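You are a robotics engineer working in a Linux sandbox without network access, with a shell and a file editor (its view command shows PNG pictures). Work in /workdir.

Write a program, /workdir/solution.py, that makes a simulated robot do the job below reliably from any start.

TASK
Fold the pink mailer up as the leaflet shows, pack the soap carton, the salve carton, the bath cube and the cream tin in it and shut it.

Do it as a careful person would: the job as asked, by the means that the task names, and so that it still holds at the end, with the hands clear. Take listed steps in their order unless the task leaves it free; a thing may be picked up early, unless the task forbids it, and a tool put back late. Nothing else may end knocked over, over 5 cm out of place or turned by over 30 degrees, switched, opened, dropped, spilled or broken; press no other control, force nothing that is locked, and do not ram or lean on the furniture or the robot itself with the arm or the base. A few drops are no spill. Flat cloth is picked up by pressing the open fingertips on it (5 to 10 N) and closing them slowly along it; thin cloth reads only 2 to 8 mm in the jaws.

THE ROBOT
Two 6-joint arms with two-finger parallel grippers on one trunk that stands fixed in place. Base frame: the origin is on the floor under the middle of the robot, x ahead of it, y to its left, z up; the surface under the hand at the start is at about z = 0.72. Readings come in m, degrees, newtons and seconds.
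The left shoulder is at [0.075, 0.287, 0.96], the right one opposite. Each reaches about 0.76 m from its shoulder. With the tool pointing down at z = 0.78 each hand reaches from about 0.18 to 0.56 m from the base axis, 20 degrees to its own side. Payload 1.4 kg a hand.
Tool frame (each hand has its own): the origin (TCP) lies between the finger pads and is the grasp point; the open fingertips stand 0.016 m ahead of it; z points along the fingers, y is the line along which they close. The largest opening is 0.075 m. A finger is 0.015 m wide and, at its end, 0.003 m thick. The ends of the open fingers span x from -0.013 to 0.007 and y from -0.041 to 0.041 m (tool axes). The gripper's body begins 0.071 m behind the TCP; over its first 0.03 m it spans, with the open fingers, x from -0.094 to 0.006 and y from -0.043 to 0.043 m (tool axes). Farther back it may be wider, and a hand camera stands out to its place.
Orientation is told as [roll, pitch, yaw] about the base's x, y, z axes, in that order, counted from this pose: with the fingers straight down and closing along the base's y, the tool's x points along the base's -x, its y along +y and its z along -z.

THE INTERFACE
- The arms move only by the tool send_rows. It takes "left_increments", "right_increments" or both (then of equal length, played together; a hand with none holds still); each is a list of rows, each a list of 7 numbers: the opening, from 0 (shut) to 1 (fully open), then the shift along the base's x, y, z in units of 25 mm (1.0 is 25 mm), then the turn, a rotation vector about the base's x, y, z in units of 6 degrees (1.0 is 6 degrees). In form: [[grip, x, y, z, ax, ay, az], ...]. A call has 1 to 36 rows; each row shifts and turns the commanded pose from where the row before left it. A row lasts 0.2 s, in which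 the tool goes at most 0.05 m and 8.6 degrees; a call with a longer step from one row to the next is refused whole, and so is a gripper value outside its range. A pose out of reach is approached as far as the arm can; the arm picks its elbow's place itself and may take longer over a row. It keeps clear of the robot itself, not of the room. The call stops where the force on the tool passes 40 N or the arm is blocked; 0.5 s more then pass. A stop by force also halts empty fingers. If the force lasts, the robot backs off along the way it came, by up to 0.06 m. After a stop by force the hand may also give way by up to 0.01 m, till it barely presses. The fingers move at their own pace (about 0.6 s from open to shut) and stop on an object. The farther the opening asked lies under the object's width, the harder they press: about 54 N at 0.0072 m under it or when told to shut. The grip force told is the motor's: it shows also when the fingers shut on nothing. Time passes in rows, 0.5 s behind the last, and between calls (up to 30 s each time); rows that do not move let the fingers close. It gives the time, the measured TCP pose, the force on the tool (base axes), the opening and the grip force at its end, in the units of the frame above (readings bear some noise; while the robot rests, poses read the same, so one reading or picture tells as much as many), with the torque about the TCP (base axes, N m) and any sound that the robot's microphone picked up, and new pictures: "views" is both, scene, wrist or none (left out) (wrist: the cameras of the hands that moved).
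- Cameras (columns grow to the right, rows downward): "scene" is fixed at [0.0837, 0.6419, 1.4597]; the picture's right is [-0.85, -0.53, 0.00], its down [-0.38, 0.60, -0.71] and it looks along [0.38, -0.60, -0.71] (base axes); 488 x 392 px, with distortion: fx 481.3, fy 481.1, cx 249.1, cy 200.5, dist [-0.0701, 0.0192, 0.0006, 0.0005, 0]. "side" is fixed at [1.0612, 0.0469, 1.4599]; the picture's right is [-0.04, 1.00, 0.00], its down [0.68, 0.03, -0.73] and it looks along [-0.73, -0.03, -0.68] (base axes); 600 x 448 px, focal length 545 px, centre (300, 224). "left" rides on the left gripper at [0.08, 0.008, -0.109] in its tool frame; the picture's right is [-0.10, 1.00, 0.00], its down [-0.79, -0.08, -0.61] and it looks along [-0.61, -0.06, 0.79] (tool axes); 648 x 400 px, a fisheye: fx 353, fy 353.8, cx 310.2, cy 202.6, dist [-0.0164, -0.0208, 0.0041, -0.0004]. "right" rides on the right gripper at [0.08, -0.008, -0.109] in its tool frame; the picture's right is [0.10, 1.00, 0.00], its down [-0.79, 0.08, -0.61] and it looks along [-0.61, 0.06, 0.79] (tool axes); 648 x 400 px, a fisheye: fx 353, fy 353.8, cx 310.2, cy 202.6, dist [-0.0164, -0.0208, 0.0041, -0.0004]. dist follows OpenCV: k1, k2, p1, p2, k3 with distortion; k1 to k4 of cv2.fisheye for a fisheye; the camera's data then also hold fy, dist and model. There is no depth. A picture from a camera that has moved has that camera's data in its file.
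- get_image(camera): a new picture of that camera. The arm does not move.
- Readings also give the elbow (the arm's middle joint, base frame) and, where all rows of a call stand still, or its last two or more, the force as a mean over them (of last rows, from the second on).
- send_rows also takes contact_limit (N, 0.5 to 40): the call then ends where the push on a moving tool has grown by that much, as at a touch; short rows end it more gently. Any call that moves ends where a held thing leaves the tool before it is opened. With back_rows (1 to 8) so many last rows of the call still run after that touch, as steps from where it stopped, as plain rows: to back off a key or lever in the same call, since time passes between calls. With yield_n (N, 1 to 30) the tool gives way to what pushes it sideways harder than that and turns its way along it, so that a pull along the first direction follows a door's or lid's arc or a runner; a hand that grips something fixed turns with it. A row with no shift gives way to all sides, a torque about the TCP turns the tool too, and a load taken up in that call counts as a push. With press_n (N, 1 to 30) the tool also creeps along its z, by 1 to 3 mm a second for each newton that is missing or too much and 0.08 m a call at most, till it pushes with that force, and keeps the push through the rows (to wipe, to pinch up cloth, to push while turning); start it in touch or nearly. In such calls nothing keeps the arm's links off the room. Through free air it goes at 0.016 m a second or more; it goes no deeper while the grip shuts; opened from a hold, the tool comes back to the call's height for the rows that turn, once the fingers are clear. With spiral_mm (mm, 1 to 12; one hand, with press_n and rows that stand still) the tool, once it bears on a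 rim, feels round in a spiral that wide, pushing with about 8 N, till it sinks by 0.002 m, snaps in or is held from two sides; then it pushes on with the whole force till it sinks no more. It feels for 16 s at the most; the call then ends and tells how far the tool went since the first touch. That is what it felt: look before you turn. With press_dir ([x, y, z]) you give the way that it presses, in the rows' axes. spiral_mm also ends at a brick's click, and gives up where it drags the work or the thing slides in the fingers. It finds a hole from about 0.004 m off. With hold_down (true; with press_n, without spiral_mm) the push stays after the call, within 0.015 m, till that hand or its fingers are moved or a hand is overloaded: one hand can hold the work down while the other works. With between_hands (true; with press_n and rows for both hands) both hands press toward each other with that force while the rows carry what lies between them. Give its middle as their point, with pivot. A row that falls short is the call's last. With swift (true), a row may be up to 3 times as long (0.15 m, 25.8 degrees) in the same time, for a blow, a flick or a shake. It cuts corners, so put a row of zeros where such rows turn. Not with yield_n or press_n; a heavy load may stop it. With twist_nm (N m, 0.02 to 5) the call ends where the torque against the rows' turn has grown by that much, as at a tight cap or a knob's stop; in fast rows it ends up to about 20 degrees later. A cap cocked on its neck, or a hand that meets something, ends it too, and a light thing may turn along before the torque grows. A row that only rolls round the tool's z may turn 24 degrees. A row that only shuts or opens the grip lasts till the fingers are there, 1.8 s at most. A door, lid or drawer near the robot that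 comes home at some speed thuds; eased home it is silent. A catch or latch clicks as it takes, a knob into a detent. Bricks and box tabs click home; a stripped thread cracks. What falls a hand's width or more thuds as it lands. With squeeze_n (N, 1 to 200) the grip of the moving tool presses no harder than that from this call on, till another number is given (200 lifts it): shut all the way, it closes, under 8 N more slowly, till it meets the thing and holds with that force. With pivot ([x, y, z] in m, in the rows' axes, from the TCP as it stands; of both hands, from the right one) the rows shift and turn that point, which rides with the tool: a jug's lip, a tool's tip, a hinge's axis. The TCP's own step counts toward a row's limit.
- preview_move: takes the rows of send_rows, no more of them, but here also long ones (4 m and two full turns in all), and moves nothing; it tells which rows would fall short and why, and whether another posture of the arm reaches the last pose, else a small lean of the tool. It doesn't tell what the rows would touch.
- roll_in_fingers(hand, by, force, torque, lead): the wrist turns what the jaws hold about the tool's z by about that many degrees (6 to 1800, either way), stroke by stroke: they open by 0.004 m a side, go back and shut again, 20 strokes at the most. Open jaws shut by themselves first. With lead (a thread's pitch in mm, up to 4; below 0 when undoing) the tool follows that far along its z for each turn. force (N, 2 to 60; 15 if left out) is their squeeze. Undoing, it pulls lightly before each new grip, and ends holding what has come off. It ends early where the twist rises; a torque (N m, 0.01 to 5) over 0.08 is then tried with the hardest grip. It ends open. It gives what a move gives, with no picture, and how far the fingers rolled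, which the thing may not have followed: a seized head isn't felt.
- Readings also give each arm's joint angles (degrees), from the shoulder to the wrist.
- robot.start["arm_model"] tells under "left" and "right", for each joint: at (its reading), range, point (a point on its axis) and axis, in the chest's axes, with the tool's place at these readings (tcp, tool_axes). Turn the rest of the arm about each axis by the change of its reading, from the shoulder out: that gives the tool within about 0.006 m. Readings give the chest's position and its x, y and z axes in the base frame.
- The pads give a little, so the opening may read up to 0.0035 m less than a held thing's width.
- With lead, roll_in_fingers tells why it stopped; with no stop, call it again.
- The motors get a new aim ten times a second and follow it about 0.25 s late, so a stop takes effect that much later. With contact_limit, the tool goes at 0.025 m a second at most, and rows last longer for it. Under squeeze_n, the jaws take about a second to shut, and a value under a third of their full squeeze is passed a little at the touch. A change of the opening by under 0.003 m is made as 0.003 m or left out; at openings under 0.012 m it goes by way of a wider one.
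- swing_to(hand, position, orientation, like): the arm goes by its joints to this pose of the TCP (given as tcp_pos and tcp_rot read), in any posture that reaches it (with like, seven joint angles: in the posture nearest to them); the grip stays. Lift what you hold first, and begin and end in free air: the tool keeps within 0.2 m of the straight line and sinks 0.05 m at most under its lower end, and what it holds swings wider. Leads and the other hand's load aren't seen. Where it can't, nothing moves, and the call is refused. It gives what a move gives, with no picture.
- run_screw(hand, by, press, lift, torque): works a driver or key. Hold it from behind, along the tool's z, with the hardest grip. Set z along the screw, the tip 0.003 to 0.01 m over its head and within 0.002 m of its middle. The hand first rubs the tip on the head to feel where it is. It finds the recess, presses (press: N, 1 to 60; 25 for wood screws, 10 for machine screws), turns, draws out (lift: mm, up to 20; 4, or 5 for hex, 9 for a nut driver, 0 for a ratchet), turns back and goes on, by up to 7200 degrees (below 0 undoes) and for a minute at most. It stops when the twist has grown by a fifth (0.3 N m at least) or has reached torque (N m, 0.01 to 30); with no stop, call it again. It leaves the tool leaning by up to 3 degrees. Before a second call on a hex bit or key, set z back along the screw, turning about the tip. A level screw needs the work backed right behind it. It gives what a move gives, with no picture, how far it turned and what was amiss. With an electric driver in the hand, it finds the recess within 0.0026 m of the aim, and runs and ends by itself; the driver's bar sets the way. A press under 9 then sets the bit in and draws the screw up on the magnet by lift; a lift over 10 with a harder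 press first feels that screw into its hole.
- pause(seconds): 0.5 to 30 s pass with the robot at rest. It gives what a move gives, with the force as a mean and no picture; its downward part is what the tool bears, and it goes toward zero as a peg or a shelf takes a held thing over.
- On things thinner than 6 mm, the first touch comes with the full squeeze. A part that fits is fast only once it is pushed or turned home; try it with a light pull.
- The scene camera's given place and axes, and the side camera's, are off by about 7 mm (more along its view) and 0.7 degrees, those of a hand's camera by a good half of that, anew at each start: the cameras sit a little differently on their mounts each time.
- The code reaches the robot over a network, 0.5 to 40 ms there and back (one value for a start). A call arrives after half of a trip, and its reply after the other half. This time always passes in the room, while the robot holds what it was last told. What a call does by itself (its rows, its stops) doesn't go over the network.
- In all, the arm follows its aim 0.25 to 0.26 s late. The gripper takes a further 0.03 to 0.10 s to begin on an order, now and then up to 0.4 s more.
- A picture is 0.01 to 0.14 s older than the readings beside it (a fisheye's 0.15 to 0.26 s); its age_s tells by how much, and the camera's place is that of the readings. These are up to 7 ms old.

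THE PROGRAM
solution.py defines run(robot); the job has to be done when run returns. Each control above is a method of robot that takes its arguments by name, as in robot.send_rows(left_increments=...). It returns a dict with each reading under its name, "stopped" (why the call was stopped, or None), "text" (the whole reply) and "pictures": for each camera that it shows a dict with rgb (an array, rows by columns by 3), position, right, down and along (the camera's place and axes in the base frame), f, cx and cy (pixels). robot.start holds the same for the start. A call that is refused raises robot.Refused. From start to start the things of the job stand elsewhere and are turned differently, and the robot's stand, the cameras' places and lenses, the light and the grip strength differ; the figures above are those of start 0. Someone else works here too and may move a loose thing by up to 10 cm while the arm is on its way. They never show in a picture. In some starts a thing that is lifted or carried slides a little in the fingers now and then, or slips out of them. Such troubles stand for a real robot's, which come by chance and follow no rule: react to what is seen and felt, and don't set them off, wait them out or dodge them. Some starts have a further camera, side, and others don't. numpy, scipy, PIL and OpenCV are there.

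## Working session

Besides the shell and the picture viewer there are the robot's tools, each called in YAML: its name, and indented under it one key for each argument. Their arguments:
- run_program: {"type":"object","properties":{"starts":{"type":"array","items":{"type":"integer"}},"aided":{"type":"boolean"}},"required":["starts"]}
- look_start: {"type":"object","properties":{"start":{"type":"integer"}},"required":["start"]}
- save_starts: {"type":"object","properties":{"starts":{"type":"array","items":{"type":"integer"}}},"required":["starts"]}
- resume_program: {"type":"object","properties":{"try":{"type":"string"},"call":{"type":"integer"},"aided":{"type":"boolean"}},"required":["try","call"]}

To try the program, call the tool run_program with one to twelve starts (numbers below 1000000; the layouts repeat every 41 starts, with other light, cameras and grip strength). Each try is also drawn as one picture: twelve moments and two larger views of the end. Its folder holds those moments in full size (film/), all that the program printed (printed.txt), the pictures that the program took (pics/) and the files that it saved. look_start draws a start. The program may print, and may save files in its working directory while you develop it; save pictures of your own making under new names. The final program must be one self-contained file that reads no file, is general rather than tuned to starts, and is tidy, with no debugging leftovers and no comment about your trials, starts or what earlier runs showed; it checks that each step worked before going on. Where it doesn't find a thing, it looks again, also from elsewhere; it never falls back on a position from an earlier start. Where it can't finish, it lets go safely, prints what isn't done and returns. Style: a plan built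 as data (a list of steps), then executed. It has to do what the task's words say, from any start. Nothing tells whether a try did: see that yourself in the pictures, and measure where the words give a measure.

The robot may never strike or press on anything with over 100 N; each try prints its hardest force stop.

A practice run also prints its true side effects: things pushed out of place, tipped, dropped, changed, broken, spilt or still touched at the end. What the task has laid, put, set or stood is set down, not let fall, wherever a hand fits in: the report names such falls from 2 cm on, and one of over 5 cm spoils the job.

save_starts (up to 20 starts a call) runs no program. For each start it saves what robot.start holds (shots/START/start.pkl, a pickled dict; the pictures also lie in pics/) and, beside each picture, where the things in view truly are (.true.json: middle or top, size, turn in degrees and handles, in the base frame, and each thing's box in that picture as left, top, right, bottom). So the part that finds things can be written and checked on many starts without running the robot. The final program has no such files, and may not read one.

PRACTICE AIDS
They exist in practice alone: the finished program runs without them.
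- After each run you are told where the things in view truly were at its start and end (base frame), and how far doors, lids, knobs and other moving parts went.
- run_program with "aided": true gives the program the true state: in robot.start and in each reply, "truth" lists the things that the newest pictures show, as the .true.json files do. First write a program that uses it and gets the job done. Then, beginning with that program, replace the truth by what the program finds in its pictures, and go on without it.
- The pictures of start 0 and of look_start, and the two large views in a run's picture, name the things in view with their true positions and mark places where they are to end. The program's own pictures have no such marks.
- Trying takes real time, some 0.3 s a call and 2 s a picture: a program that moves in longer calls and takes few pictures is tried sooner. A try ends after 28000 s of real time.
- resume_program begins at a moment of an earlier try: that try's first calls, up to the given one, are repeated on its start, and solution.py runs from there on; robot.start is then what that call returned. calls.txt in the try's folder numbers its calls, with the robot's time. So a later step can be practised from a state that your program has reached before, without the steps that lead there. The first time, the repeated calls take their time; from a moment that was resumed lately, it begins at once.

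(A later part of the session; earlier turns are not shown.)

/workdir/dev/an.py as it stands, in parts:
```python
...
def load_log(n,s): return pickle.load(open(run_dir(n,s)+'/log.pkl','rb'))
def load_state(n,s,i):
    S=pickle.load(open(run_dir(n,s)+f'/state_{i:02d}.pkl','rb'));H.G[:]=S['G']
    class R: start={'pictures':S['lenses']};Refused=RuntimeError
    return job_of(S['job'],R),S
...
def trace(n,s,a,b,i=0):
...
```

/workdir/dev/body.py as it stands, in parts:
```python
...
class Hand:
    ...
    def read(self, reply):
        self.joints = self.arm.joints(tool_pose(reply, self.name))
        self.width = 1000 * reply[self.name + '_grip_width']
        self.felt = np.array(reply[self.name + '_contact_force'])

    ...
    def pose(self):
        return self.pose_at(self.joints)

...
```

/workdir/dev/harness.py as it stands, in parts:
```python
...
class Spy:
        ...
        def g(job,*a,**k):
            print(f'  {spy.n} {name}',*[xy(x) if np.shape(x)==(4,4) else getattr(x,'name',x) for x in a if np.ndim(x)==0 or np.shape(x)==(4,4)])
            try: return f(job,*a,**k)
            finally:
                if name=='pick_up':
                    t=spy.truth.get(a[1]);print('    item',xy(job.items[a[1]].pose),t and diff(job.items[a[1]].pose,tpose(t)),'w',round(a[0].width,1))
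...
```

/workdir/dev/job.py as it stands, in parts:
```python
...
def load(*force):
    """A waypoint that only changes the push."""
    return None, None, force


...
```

```bash
cd /workdir/dev; cat an.py; ls ../runs/116_start9; cat > /tmp/t.py <<'E'
from an import *
for s,a,b in ((9,303,318),(24,318,332),(13,355,368),(5,318,329),(3,327,341),(18,316,328)):
    print('==',s);trace(f'116_start{s}',a,b)
E
python3 - < /tmp/t.py | cut -c1-220
```

```text
# analysis helpers
from harness import *
import harness as H,glob
def run_dir(n,s): return glob.glob(f'/workdir/runs/{n:03d}_start{s}')[0]
def load_log(n,s): return pickle.load(open(run_dir(n,s)+'/log.pkl','rb'))
def load_state(n,s,i):
    S=pickle.load(open(run_dir(n,s)+f'/state_{i:02d}.pkl','rb'));H.G[:]=S['G']
    class R: start={'pictures':S['lenses']};Refused=RuntimeError
    return job_of(S['job'],R),S
def local(job,e,name,M=None):
    h=job.body.hands[name];h.read(e);M=e['M'] if M is None else M;m=np.diag([h.side,1,1,1])
    return m@inverse(M)@h.pose@np.diag([1,h.side,1,1]),m@inverse(M)@e['goal'][name][0]@np.diag([1,h.side,1,1])
def trace(n,s,a,b,i=0):
    job,S=load_state(n,s,i)
    for e in load_log(n,s):
        if a<=e['n']<=b and e['call']=='send_rows':
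            o=f"{e['n']} {e['where'].split('/')[-1]}"
            for name in HANDS:
                if name+'_increments' in e['args']:
                    p,g=local(job,e,name);o+=f" {name[0]} {p[:3,3]} off {(p-g)[:3,3]} w {e[name+'_grip_width']*1000:.1f}"
            print(o)
PARTS=list(BLANK.parts)
def label(hand,opening,i):
    n=len(hand_shape(2*round(float(opening)/2),hand.side));hs=hand_shape(2*round(float(opening)/2),hand.side)
    if i>=n: return ['upper','fore','wrist','yoke','link'][sum(int(i-n>=k) for k in (8,17,18,19))]
    return str(hs[i].round().astype(int).tolist())
def clearances(hand,pose,opening,thing,skip=(),top=3,arm=True):
    if arm: s=hand.shape(pose,opening)
    else: hs=hand_shape(2*round(float(opening)/2),hand.side);s=np.c_[carry(pose,hs[:,:3]),hs[:,3]]
    out=[((s[:,2]-s[:,3]).min(),'table',label(hand,opening,(s[:,2]-s[:,3]).argmin()))]
    for k,name in enumerate(PARTS):
        if name in skip: continue
        d=cKDTree(thing.points[BLANK.cloud_part==k]).query(s[:,:3])[0]-s[:,3]-1.4;out.append((d.min(),short(name),label(hand,opening,d.argmin())))
    return ' '.join(f'{b}:{a:.0f}{c}' for a,b,c in sorted(out)[:top])
calls.txt
film
film.png
log.pkl
looks
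out.txt
pics
printed.txt
solution.py
state_00.pkl
state_01.pkl
state_02.pkl
state_03.pkl
state_04.pkl
state_05.pkl
state_06.pkl
== 9Traceback (most recent call last):
  File "<stdin>", line 3, in <module>
TypeError: trace() missing 1 required positional argument: 'b'
```

```bash
cd /workdir/dev; cat > /tmp/t.py <<'E'
from an import *
for s,a,b in ((9,307,318),(24,322,332),(13,359,368),(5,322,329),(3,331,341),(18,320,328)):
    print('==',s);trace(116,s,a,b,6)
E
python3 - < /tmp/t.py | cut -c1-220
```

```text
== 9
307 bear_on_ears:193 l [74.7 -0.2 56.9] off [ 4.  -0.2 -5.4] w 73.3
308 lean_in:239 r [145.7  24.7  67.7] off [-1.6 -1.3 -2.9] w 17.1
309 lean_in:240 r [97.3 29.1 64.9] off [-2.1  3.1  4.5] w 31.5
310 gather:198 l [75.4 -3.4 46. ] off [ 6.7 -0.4 -5.4] w 22.4
311 roll_in:245 r [78.  46.4 60.8] off [-6.7 20.4 23.3] w 32.3
312 roll_in:247 r [70.5 68.6 63.2] off [-13.5  42.6  47.2] w 33.4
313 roll_in:248 r [61.7 63.4 65.5] off [-33.3  37.4  49.5] w 0.0
314 carry_out:304 r [58.1 66.3 71. ] off [-3.6  2.9  5.5] w 0.0
315 carry_out:304 r [57.8 66.7 71.5] off [-3.9  3.3  6. ] w 0.0
316 carry_out:304 r [ 69.6   2.7 119.2] off [-2.7  1.7  3.5] w 0.0
317 carry_out:304 l [74.6 -1.6 50.2] off [0.1 1.8 4.1] w 22.4
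318 carry_out:304 l [72.7 -2.  54. ] off [-1.8  1.4  7.9] w 32.3
== 24
322 bear_on_ears:193 l [74.3 -4.2 57.7] off [ 3.6 -4.2 -4.7] w 74.2
323 lean_in:239 r [148.4  21.7  66.6] off [ 1.1 -4.3 -4. ] w 17.0
324 lean_in:240 r [98.2 25.3 65.7] off [-1.1 -0.7  5.3] w 32.2
325 gather:198 l [ 73.9 -10.7  52.4] off [ 5.2 -7.7  1.1] w 22.1
326 roll_in:245 r [82.2 43.7 61.5] off [-2.4 17.7 24. ] w 32.9
327 roll_in:247 r [74.4 66.5 63.5] off [-9.6 40.5 47.5] w 33.8
328 roll_in:248 r [64.2 61.9 66.6] off [-30.8  35.9  50.6] w 0.0
329 carry_out:304 r [63.  63.8 74.5] off [-1.1  1.9  7.9] w 0.0
330 carry_out:304 r [62.9 63.8 74.6] off [-1.3  1.9  8. ] w 0.0
331 carry_out:304 r [ 72.9  -2.3 119.3] off [-1.6 -1.2  3.4] w 0.0
332 carry_out:304 l [ 73.1 -10.6  57.2] off [ 0.8 -1.   4.4] w 22.1
== 13
359 bear_on_ears:193 l [72.5 -2.9 56.6] off [ 1.8 -2.9 -5.7] w 73.9
360 lean_in:239 r [149.5  25.3  67.5] off [ 2.2 -0.7 -3.1] w 17.0
361 lean_in:240 r [100.   26.2  60.2] off [ 0.6  0.2 -0.2] w 31.5
362 gather:198 l [ 71.5 -10.   50.6] off [ 2.9 -7.  -0.7] w 21.8
363 roll_in:245 r [82.4 48.  60.8] off [-2.2 22.  23.3] w 32.5
364 roll_in:247 r [75.2 68.  64.1] off [-8.8 42.  48.1] w 33.1
365 roll_in:248 r [67.5 63.8 65.9] off [-27.5  37.8  49.9] w 0.0
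366 carry_out:304 r [64.7 67.7 72.6] off [-2.9  4.   6.7] w 0.0
367 carry_out:304 r [64.7 67.8 72.7] off [-2.9  4.1  6.8] w 0.0
368 carry_out:304 r [ 78.5   3.5 118. ] off [0.8 2.3 1.9] w 0.0
== 5
322 bear_on_ears:193 l [71.4  1.  56.7] off [ 0.7  1.  -5.7] w 74.2
323 lean_in:239 r [147.1  24.1  68.5] off [-0.2 -1.9 -2.1] w 17.2
324 lean_in:240 r [97.  27.2 62.6] off [-2.4  1.2  2.2] w 30.7
325 gather:198 l [71.6 -1.7 45.2] off [ 2.9  1.3 -6.1] w 21.5
326 roll_in:245 r [84.3 25.9 36.3] off [-0.3 -0.1 -1.1] w 30.0
327 roll_in:247 r [82.5 29.1 18.6] off [-1.5  3.1  2.6] w 34.0
328 roll_in:248 r [95.5 30.7 20.6] off [0.5 4.7 4.6] w 8.9
329 press_tabs:264 r [102.5  29.2  16.5] off [5.  3.2 0.2] w 12.9
== 3
331 bear_on_ears:193 l [72.6  1.2 58.9] off [ 1.9  1.2 -3.5] w 73.9
332 lean_in:239 r [146.5  24.5  70.6] off [-0.8 -1.5  0. ] w 17.1
333 lean_in:240 r [98.1 24.5 59.1] off [-1.3 -1.5 -1.2] w 32.2
334 gather:198 l [70.9  0.7 47.5] off [ 2.2  3.7 -3.9] w 21.6
335 roll_in:245 r [87.  28.5 37.9] off [2.3 2.5 0.4] w 31.9
336 roll_in:245 l [69.4  0.6 47.7] off [ 0.7  3.6 -3.7] w 21.0
337 roll_in:245 r [85.4 26.1 35.5] off [ 0.7  0.1 -2. ] w 31.9
338 roll_in:247 r [84.4 22.7 12.3] off [ 0.4 -3.3 -3.7] w 32.5
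339 roll_in:248 r [95.9 24.2 14.4] off [ 0.9 -1.8 -1.6] w 9.0
340 press_tabs:264 r [103.1  22.2  13.9] off [ 5.2 -3.8 -2.4] w 12.9
341 press_tabs:265 r [107.7  16.6   3.7] off [ 9.9 -9.4 -7.7] w 13.2
== 18
320 bear_on_ears:193 l [71.3  1.5 57.4] off [ 0.7  1.5 -4.9] w 74.1
321 lean_in:239 r [148.4  24.2  67.6] off [ 1.1 -1.8 -3. ] w 17.0
322 lean_in:240 r [98.9 25.2 59.8] off [-0.5 -0.8 -0.6] w 31.6
323 gather:198 l [71.7 -1.1 45.2] off [ 3.   1.9 -6.1] w 21.1
324 roll_in:245 r [86.9 28.4 39.9] off [2.3 2.4 2.4] w 31.0
325 roll_in:247 r [84.9 30.6 19.5] off [0.9 4.6 3.5] w 34.1
326 roll_in:248 r [95.9 29.7 20.1] off [0.9 3.7 4.1] w 9.0
327 press_tabs:264 r [102.9  27.8  17.8] off [5.  1.8 1.4] w 13.0
328 press_tabs:265 r [104.8  20.5   4.7] off [ 6.9 -5.5 -6.6] w 12.7
```

```bash
cd /workdir/runs/116_start3; grep -n "" calls.txt | sed -n 405,422p | cut -c1-120; ls pics | tail -60 | tr '\n' ' '; cat /workdir/dev/mont.py
```

```text
405:405 827.2 s get_image
406:406 827.3 s get_image
407:407 827.4 s get_image
408:408 829.5 s send_rows
409:409 831.2 s send_rows
410:410 832.4 s send_rows
411:411 833.5 s send_rows
412:412 835.7 s send_rows
413:413 835.7 s get_image
414:414 836.9 s send_rows
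415:415 838.0 s send_rows
416:416 840.6 s send_rows
417:417 846.3 s send_rows
418:418 846.3 s get_image
419:419 846.4 s get_image
420:420 846.5 s get_image
421:421 846.5 s get_image
422:422 856.4 s send_rows
426_side.json 426_side.png 428_left.json 428_left.png 429_scene.json 429_scene.png 430_side.json 430_side.png 436_left.json 436_left.png 437_scene.json 437_scene.png 438_side.json 438_side.png 444_left.json 444_left.png 449_left.json 449_left.png 450_right.json 450_right.png 451_scene.json 451_scene.png 452_side.json 452_side.png 454_left.json 454_left.png 455_scene.json 455_scene.png 456_side.json 456_side.png 457_scene.json 457_scene.png 458_side.json 458_side.png 460_left.json 460_left.png 462_right.json 462_right.png 464_left.json 464_left.png 465_scene.json 465_scene.png 466_side.json 466_side.png 467_scene.json 467_scene.png 468_side.json 468_side.png 470_left.json 470_left.png 472_right.json 472_right.png 481_left.json 481_left.png 482_right.json 482_right.png 483_scene.json 483_scene.png 484_side.json 484_side.png import sys,cv2,numpy as np
def mont(files,out,cols,scale=1.0,labels=None):
    ims=[]
    for i,f in enumerate(files):
        im=cv2.imread(f) if isinstance(f,str) else f
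        im=cv2.resize(im,None,fx=scale,fy=scale,interpolation=cv2.INTER_AREA if scale<1 else cv2.INTER_CUBIC)
        l=labels[i] if labels else (f.replace('/pics','')[-28:] if isinstance(f,str) else '')
        cv2.putText(im,l,(3,12),0,0.4,(0,255,255),1)
        ims.append(im)
    h=max(i.shape[0] for i in ims);w=max(i.shape[1] for i in ims)
    R=(len(ims)+cols-1)//cols
    M=np.zeros((R*h,cols*w,3),np.uint8)
    for k,i in enumerate(ims): M[k//cols*h:k//cols*h+i.shape[0],k%cols*w:k%cols*w+i.shape[1]]=i
    cv2.imwrite(out,M)
if __name__=='__main__':
    mont(sys.argv[4:],sys.argv[1],int(sys.argv[2]),float(sys.argv[3]))
```

```bash
cd /workdir/runs/116_start3/pics; python3 /workdir/dev/mont.py /tmp/m.png 2 0.9 405_left.png 413_left.png 420_scene.png 421_side.png
```

```text
[ WARN:0@0.013] global loadsave.cpp:275 findDecoder imread_('405_left.png'): can't open/read file: check file path/integrity
Traceback (most recent call last):
  File "/workdir/dev/mont.py", line 16, in <module>
    mont(sys.argv[4:],sys.argv[1],int(sys.argv[2]),float(sys.argv[3]))
    ~~~~^^^^^^^^^^^^^^^^^^^^^^^^^^^^^^^^^^^^^^^^^^^^^^^^^^^^^^^^^^^^^^
  File "/workdir/dev/mont.py", line 6, in mont
    im=cv2.resize(im,None,fx=scale,fy=scale,interpolation=cv2.INTER_AREA if scale<1 else cv2.INTER_CUBIC)
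cv2.error: OpenCV(4.12.0) /io/opencv/modules/imgproc/src/resize.cpp:4208: error: (-215:Assertion failed) !ssize.empty() in function 'resize'
```

View /tmp/m.png

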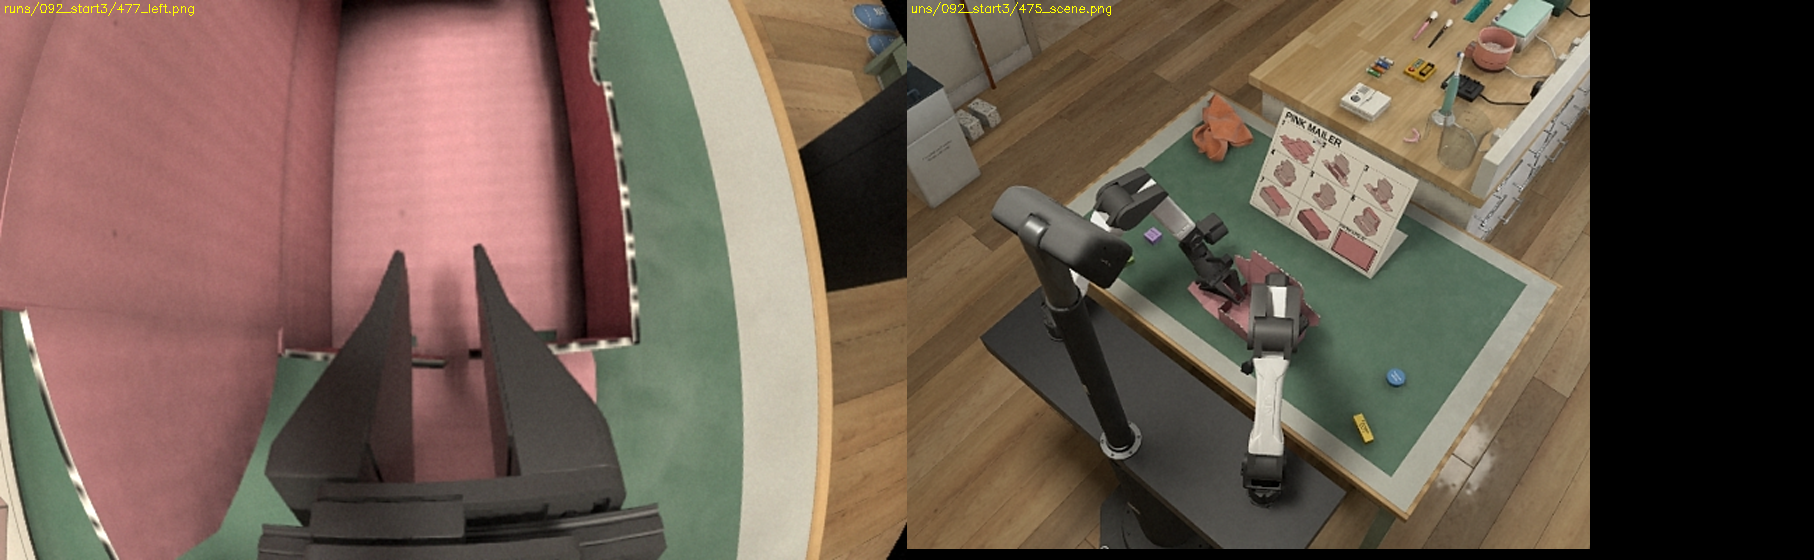

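```bash
cd /workdir/runs/116_start3/pics; ls *.png | tail -52 | head -22 | tr '\n' ' '; python3 - <<'E'
import glob,json
for f in sorted(glob.glob('4[0-3]*_left.json')):
    d=json.load(open(f));print(f,d.get('position'),d.get('t'))
E
```

```text
340_right.png 341_scene.png 342_side.png 357_left.png 358_scene.png 359_side.png 378_left.png 379_right.png 380_scene.png 381_side.png 383_right.png 384_scene.png 385_side.png 389_left.png 390_scene.png 391_side.png 395_left.png 396_scene.png 397_side.png 423_left.png 424_right.png 425_scene.png 423_left.json [0.4847, 0.3292, 0.9331] None
428_left.json [0.3068, 0.3015, 0.8362] None
436_left.json [0.2719, 0.0579, 0.8617] None
```

```bash
cd /workdir/runs/116_start3/pics; python3 /workdir/dev/mont.py /tmp/m.png 2 0.9 436_left.png 444_left.png 451_scene.png 452_side.png
```

```text
(no output)
```

View /tmp/m.png

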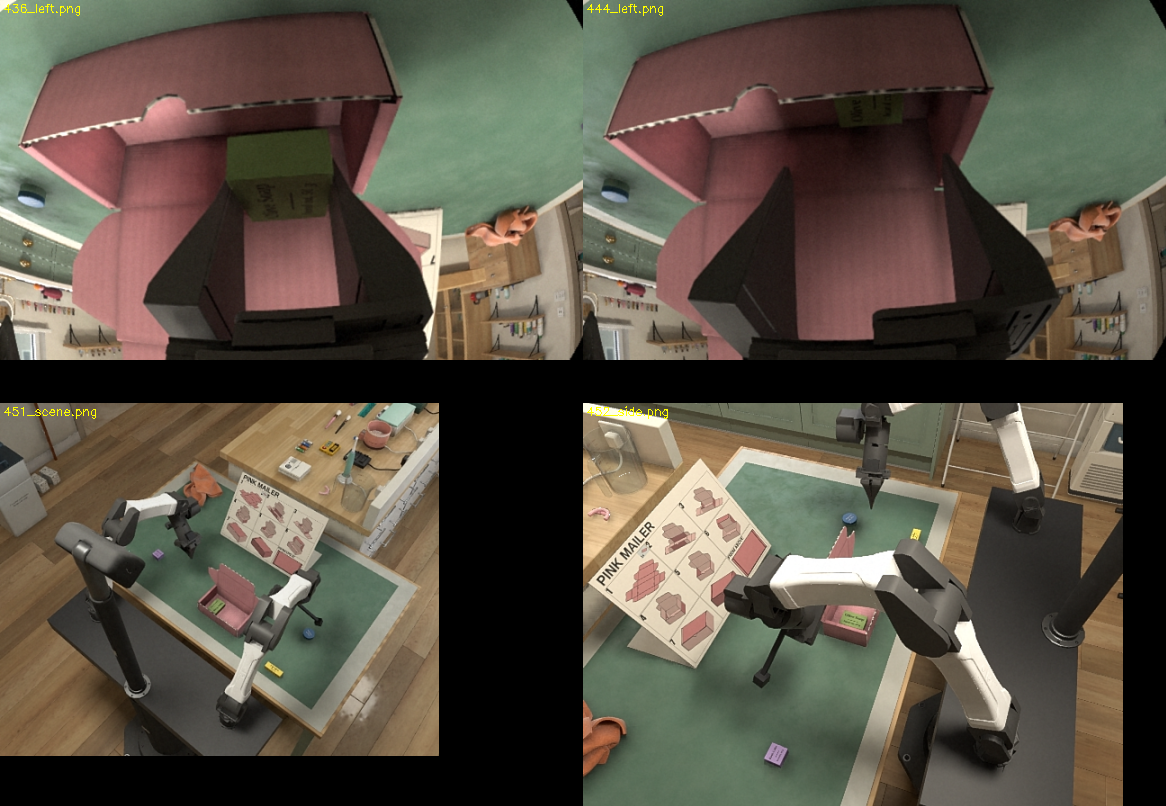

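```bash
cd /workdir/dev; cat > /tmp/t.py <<'E'
from an import *
for s,a,b,i in ((12,128,141,1),(5,384,396,8),(3,395,413,8)):
    job,S=load_state(116,s,i);print('==',s)
    for e in load_log(116,s):
        if a<=e['n']<=b and e['call']=='send_rows' and 'left_increments' in e['args']:
            h=job.body.left;h.read(e);g=e['goal']['left'][0]
            print(e['n'],e['where'].split('/')[-1],len(e['args']['left_increments']),h.pose[:3,3],'goal',g[:3,3],'w',round(h.width,1),'N',e['left_grasp_force'],e['left_contact_force'],e.get('heard',''),str(e['stopped'])[:40])
E
python3 - < /tmp/t.py | cut -c1-220; cd ../runs/116_start12/pics; ls *.png | tail -42 | head -20 | tr '\n' ' '
```

```text
== 12
129 pick_up:44 11 [389.9 230.8  49. ] goal [393.  228.8  52.5] w 57.8 N 0.1 [-2.4, 0.4, 0.8]  None
133 pick_up:55 8 [389.2 229.2   6.5] goal [391.9 230.7   7.5] w 57.8 N 0.1 [0.1, 0.3, 1.5]  None
134 pick_up:56 6 [388.  229.6   4.6] goal [391.9 230.7   7.3] w 41.9 N 10.8 [0.0, -0.4, 1.3]  None
135 set_aside:108 20 [500.8 318.   37.8] goal [548.4 358.7  37.3] w 14.7 N 0.1 [0.9, 0.3, -0.6]  stopped in row 15 (left hand): the held 
137 set_aside:108 6 [545.5 359.6  34.7] goal [548.4 358.7  37.3] w 0.0 N 37.9 [-5.5, -1.5, 0.3]  None
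138 put_down:63 7 [543.5 357.7   3.2] goal [548.4 358.7   7.3] w 0.0 N 38.4 [-2.3, -1.3, 2.3]  None
139 put_down:64 3 [523.8 348.1   6.3] goal [548.4 358.7   7.5] w 45.9 N 0.1 [-1.3, 0.9, 2.8]  None
140 put_down:65 3 [546.6 356.   30.9] goal [548.4 358.7  32.3] w 46.3 N 0.0 [-0.3, -0.3, -1.6]  None
141 set_aside:111 1 [546.1 356.2  50.4] goal [548.4 358.7  52.3] w 46.3 N 0.2 [2.2, 0.5, -1.2]  None
== 5
385 pick_up:44 11 [412.3 373.7  51.4] goal [412.8 373.4  52.5] w 58.1 N 0.1 [2.1, 0.8, -1.8]  None
389 pick_up:55 8 [409.6 374.5   5. ] goal [410.9 374.5   7.5] w 58.1 N 0.1 [-0.2, 0.3, 0.5]  None
390 pick_up:56 6 [407.4 374.3   2.3] goal [410.9 374.5   7.3] w 41.6 N 11.2 [-0.8, -1.4, 0.7]  None
391 pack:131 4 [407.9 374.1  36.4] goal [410.9 374.5  39.3] w 41.6 N 11.2 [1.0, 0.9, -2.9]  None
392 pack:132 34 [411.4 375.3 134.9] goal [414.    6.6  78.2] w 28.1 N 0.1 [0.8, 0.5, -0.7]  stopped in row 8 (left hand): the held t
394 pack:132 27 [412.3   4.5  77.1] goal [414.    6.6  78.2] w 0.0 N 37.3 [0.3, -1.2, 1.7]  None
395 carry_out:304 3 [411.4   4.   76.3] goal [412.3   4.5  77.1] w 0.0 N 37.1 [-0.7, 0.2, 0.5]  None
396 carry_out:304 3 [411.4   3.9  76.3] goal [412.3   4.5  77.1] w 0.0 N 37.0 [-1.4, 1.4, 0.3]  None
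== 3
396 pick_up:44 27 [352.  429.7  48.7] goal [353.8 426.2  52.5] w 57.7 N 0.1 [1.4, -0.5, -0.2]  None
400 pick_up:55 8 [347.8 426.9   2.3] goal [351.  424.9   7.5] w 57.7 N 0.1 [0.3, -0.9, 3.4]  None
401 pick_up:56 6 [346.1 428.    2.1] goal [351.  424.9   7.3] w 41.7 N 11.3 [-0.9, 0.0, 2.9]  None
402 pack:131 4 [348.7 427.4  35.7] goal [351.  424.9  39.3] w 41.7 N 11.4 [-0.2, -0.4, -3.8]  None
403 pack:132 36 [402.2  46.5  70.2] goal [406.2  43.8  78.2] w 41.7 N 11.1 [0.1, 0.5, 1.4]  None
404 pack:132 2 [402.2  46.5  70.1] goal [406.2  43.8  78.2] w 41.7 N 11.0 [0.1, -0.3, 1.1]  None
408 pack:135 7 [413.   48.5  26.7] goal [417.9  42.3  35.2] w 41.7 N 11.2 [-2.2, 0.7, 0.6]  None
409 put_down:63 6 [413.3  46.6   6. ] goal [417.9  42.3  10.2] w 41.7 N 11.0 [-0.3, 1.7, 4.1]  None
410 put_down:64 3 [415.2  45.1   7. ] goal [417.9  42.3  10.4] w 45.9 N 0.0 [-0.8, 1.3, 1.0]  None
411 put_down:65 3 [416.5  45.4  29.1] goal [417.9  42.3  35.2] w 45.9 N 0.1 [0.7, 0.5, -1.6]  None
412 pack:138 7 [405.   42.8  74.2] goal [405.9  42.3  78.2] w 74.8 N 0.0 [0.2, 0.3, -0.1]  None
103_side.png 105_right.png 106_scene.png 107_side.png 117_right.png 118_scene.png 119_side.png 128_right.png 129_scene.png 130_side.png 147_left.png 148_right.png 149_scene.png 150_side.png 152_left.png 153_scene.png 154_side.png 166_left.png 167_scene.png 168_side.png 
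```

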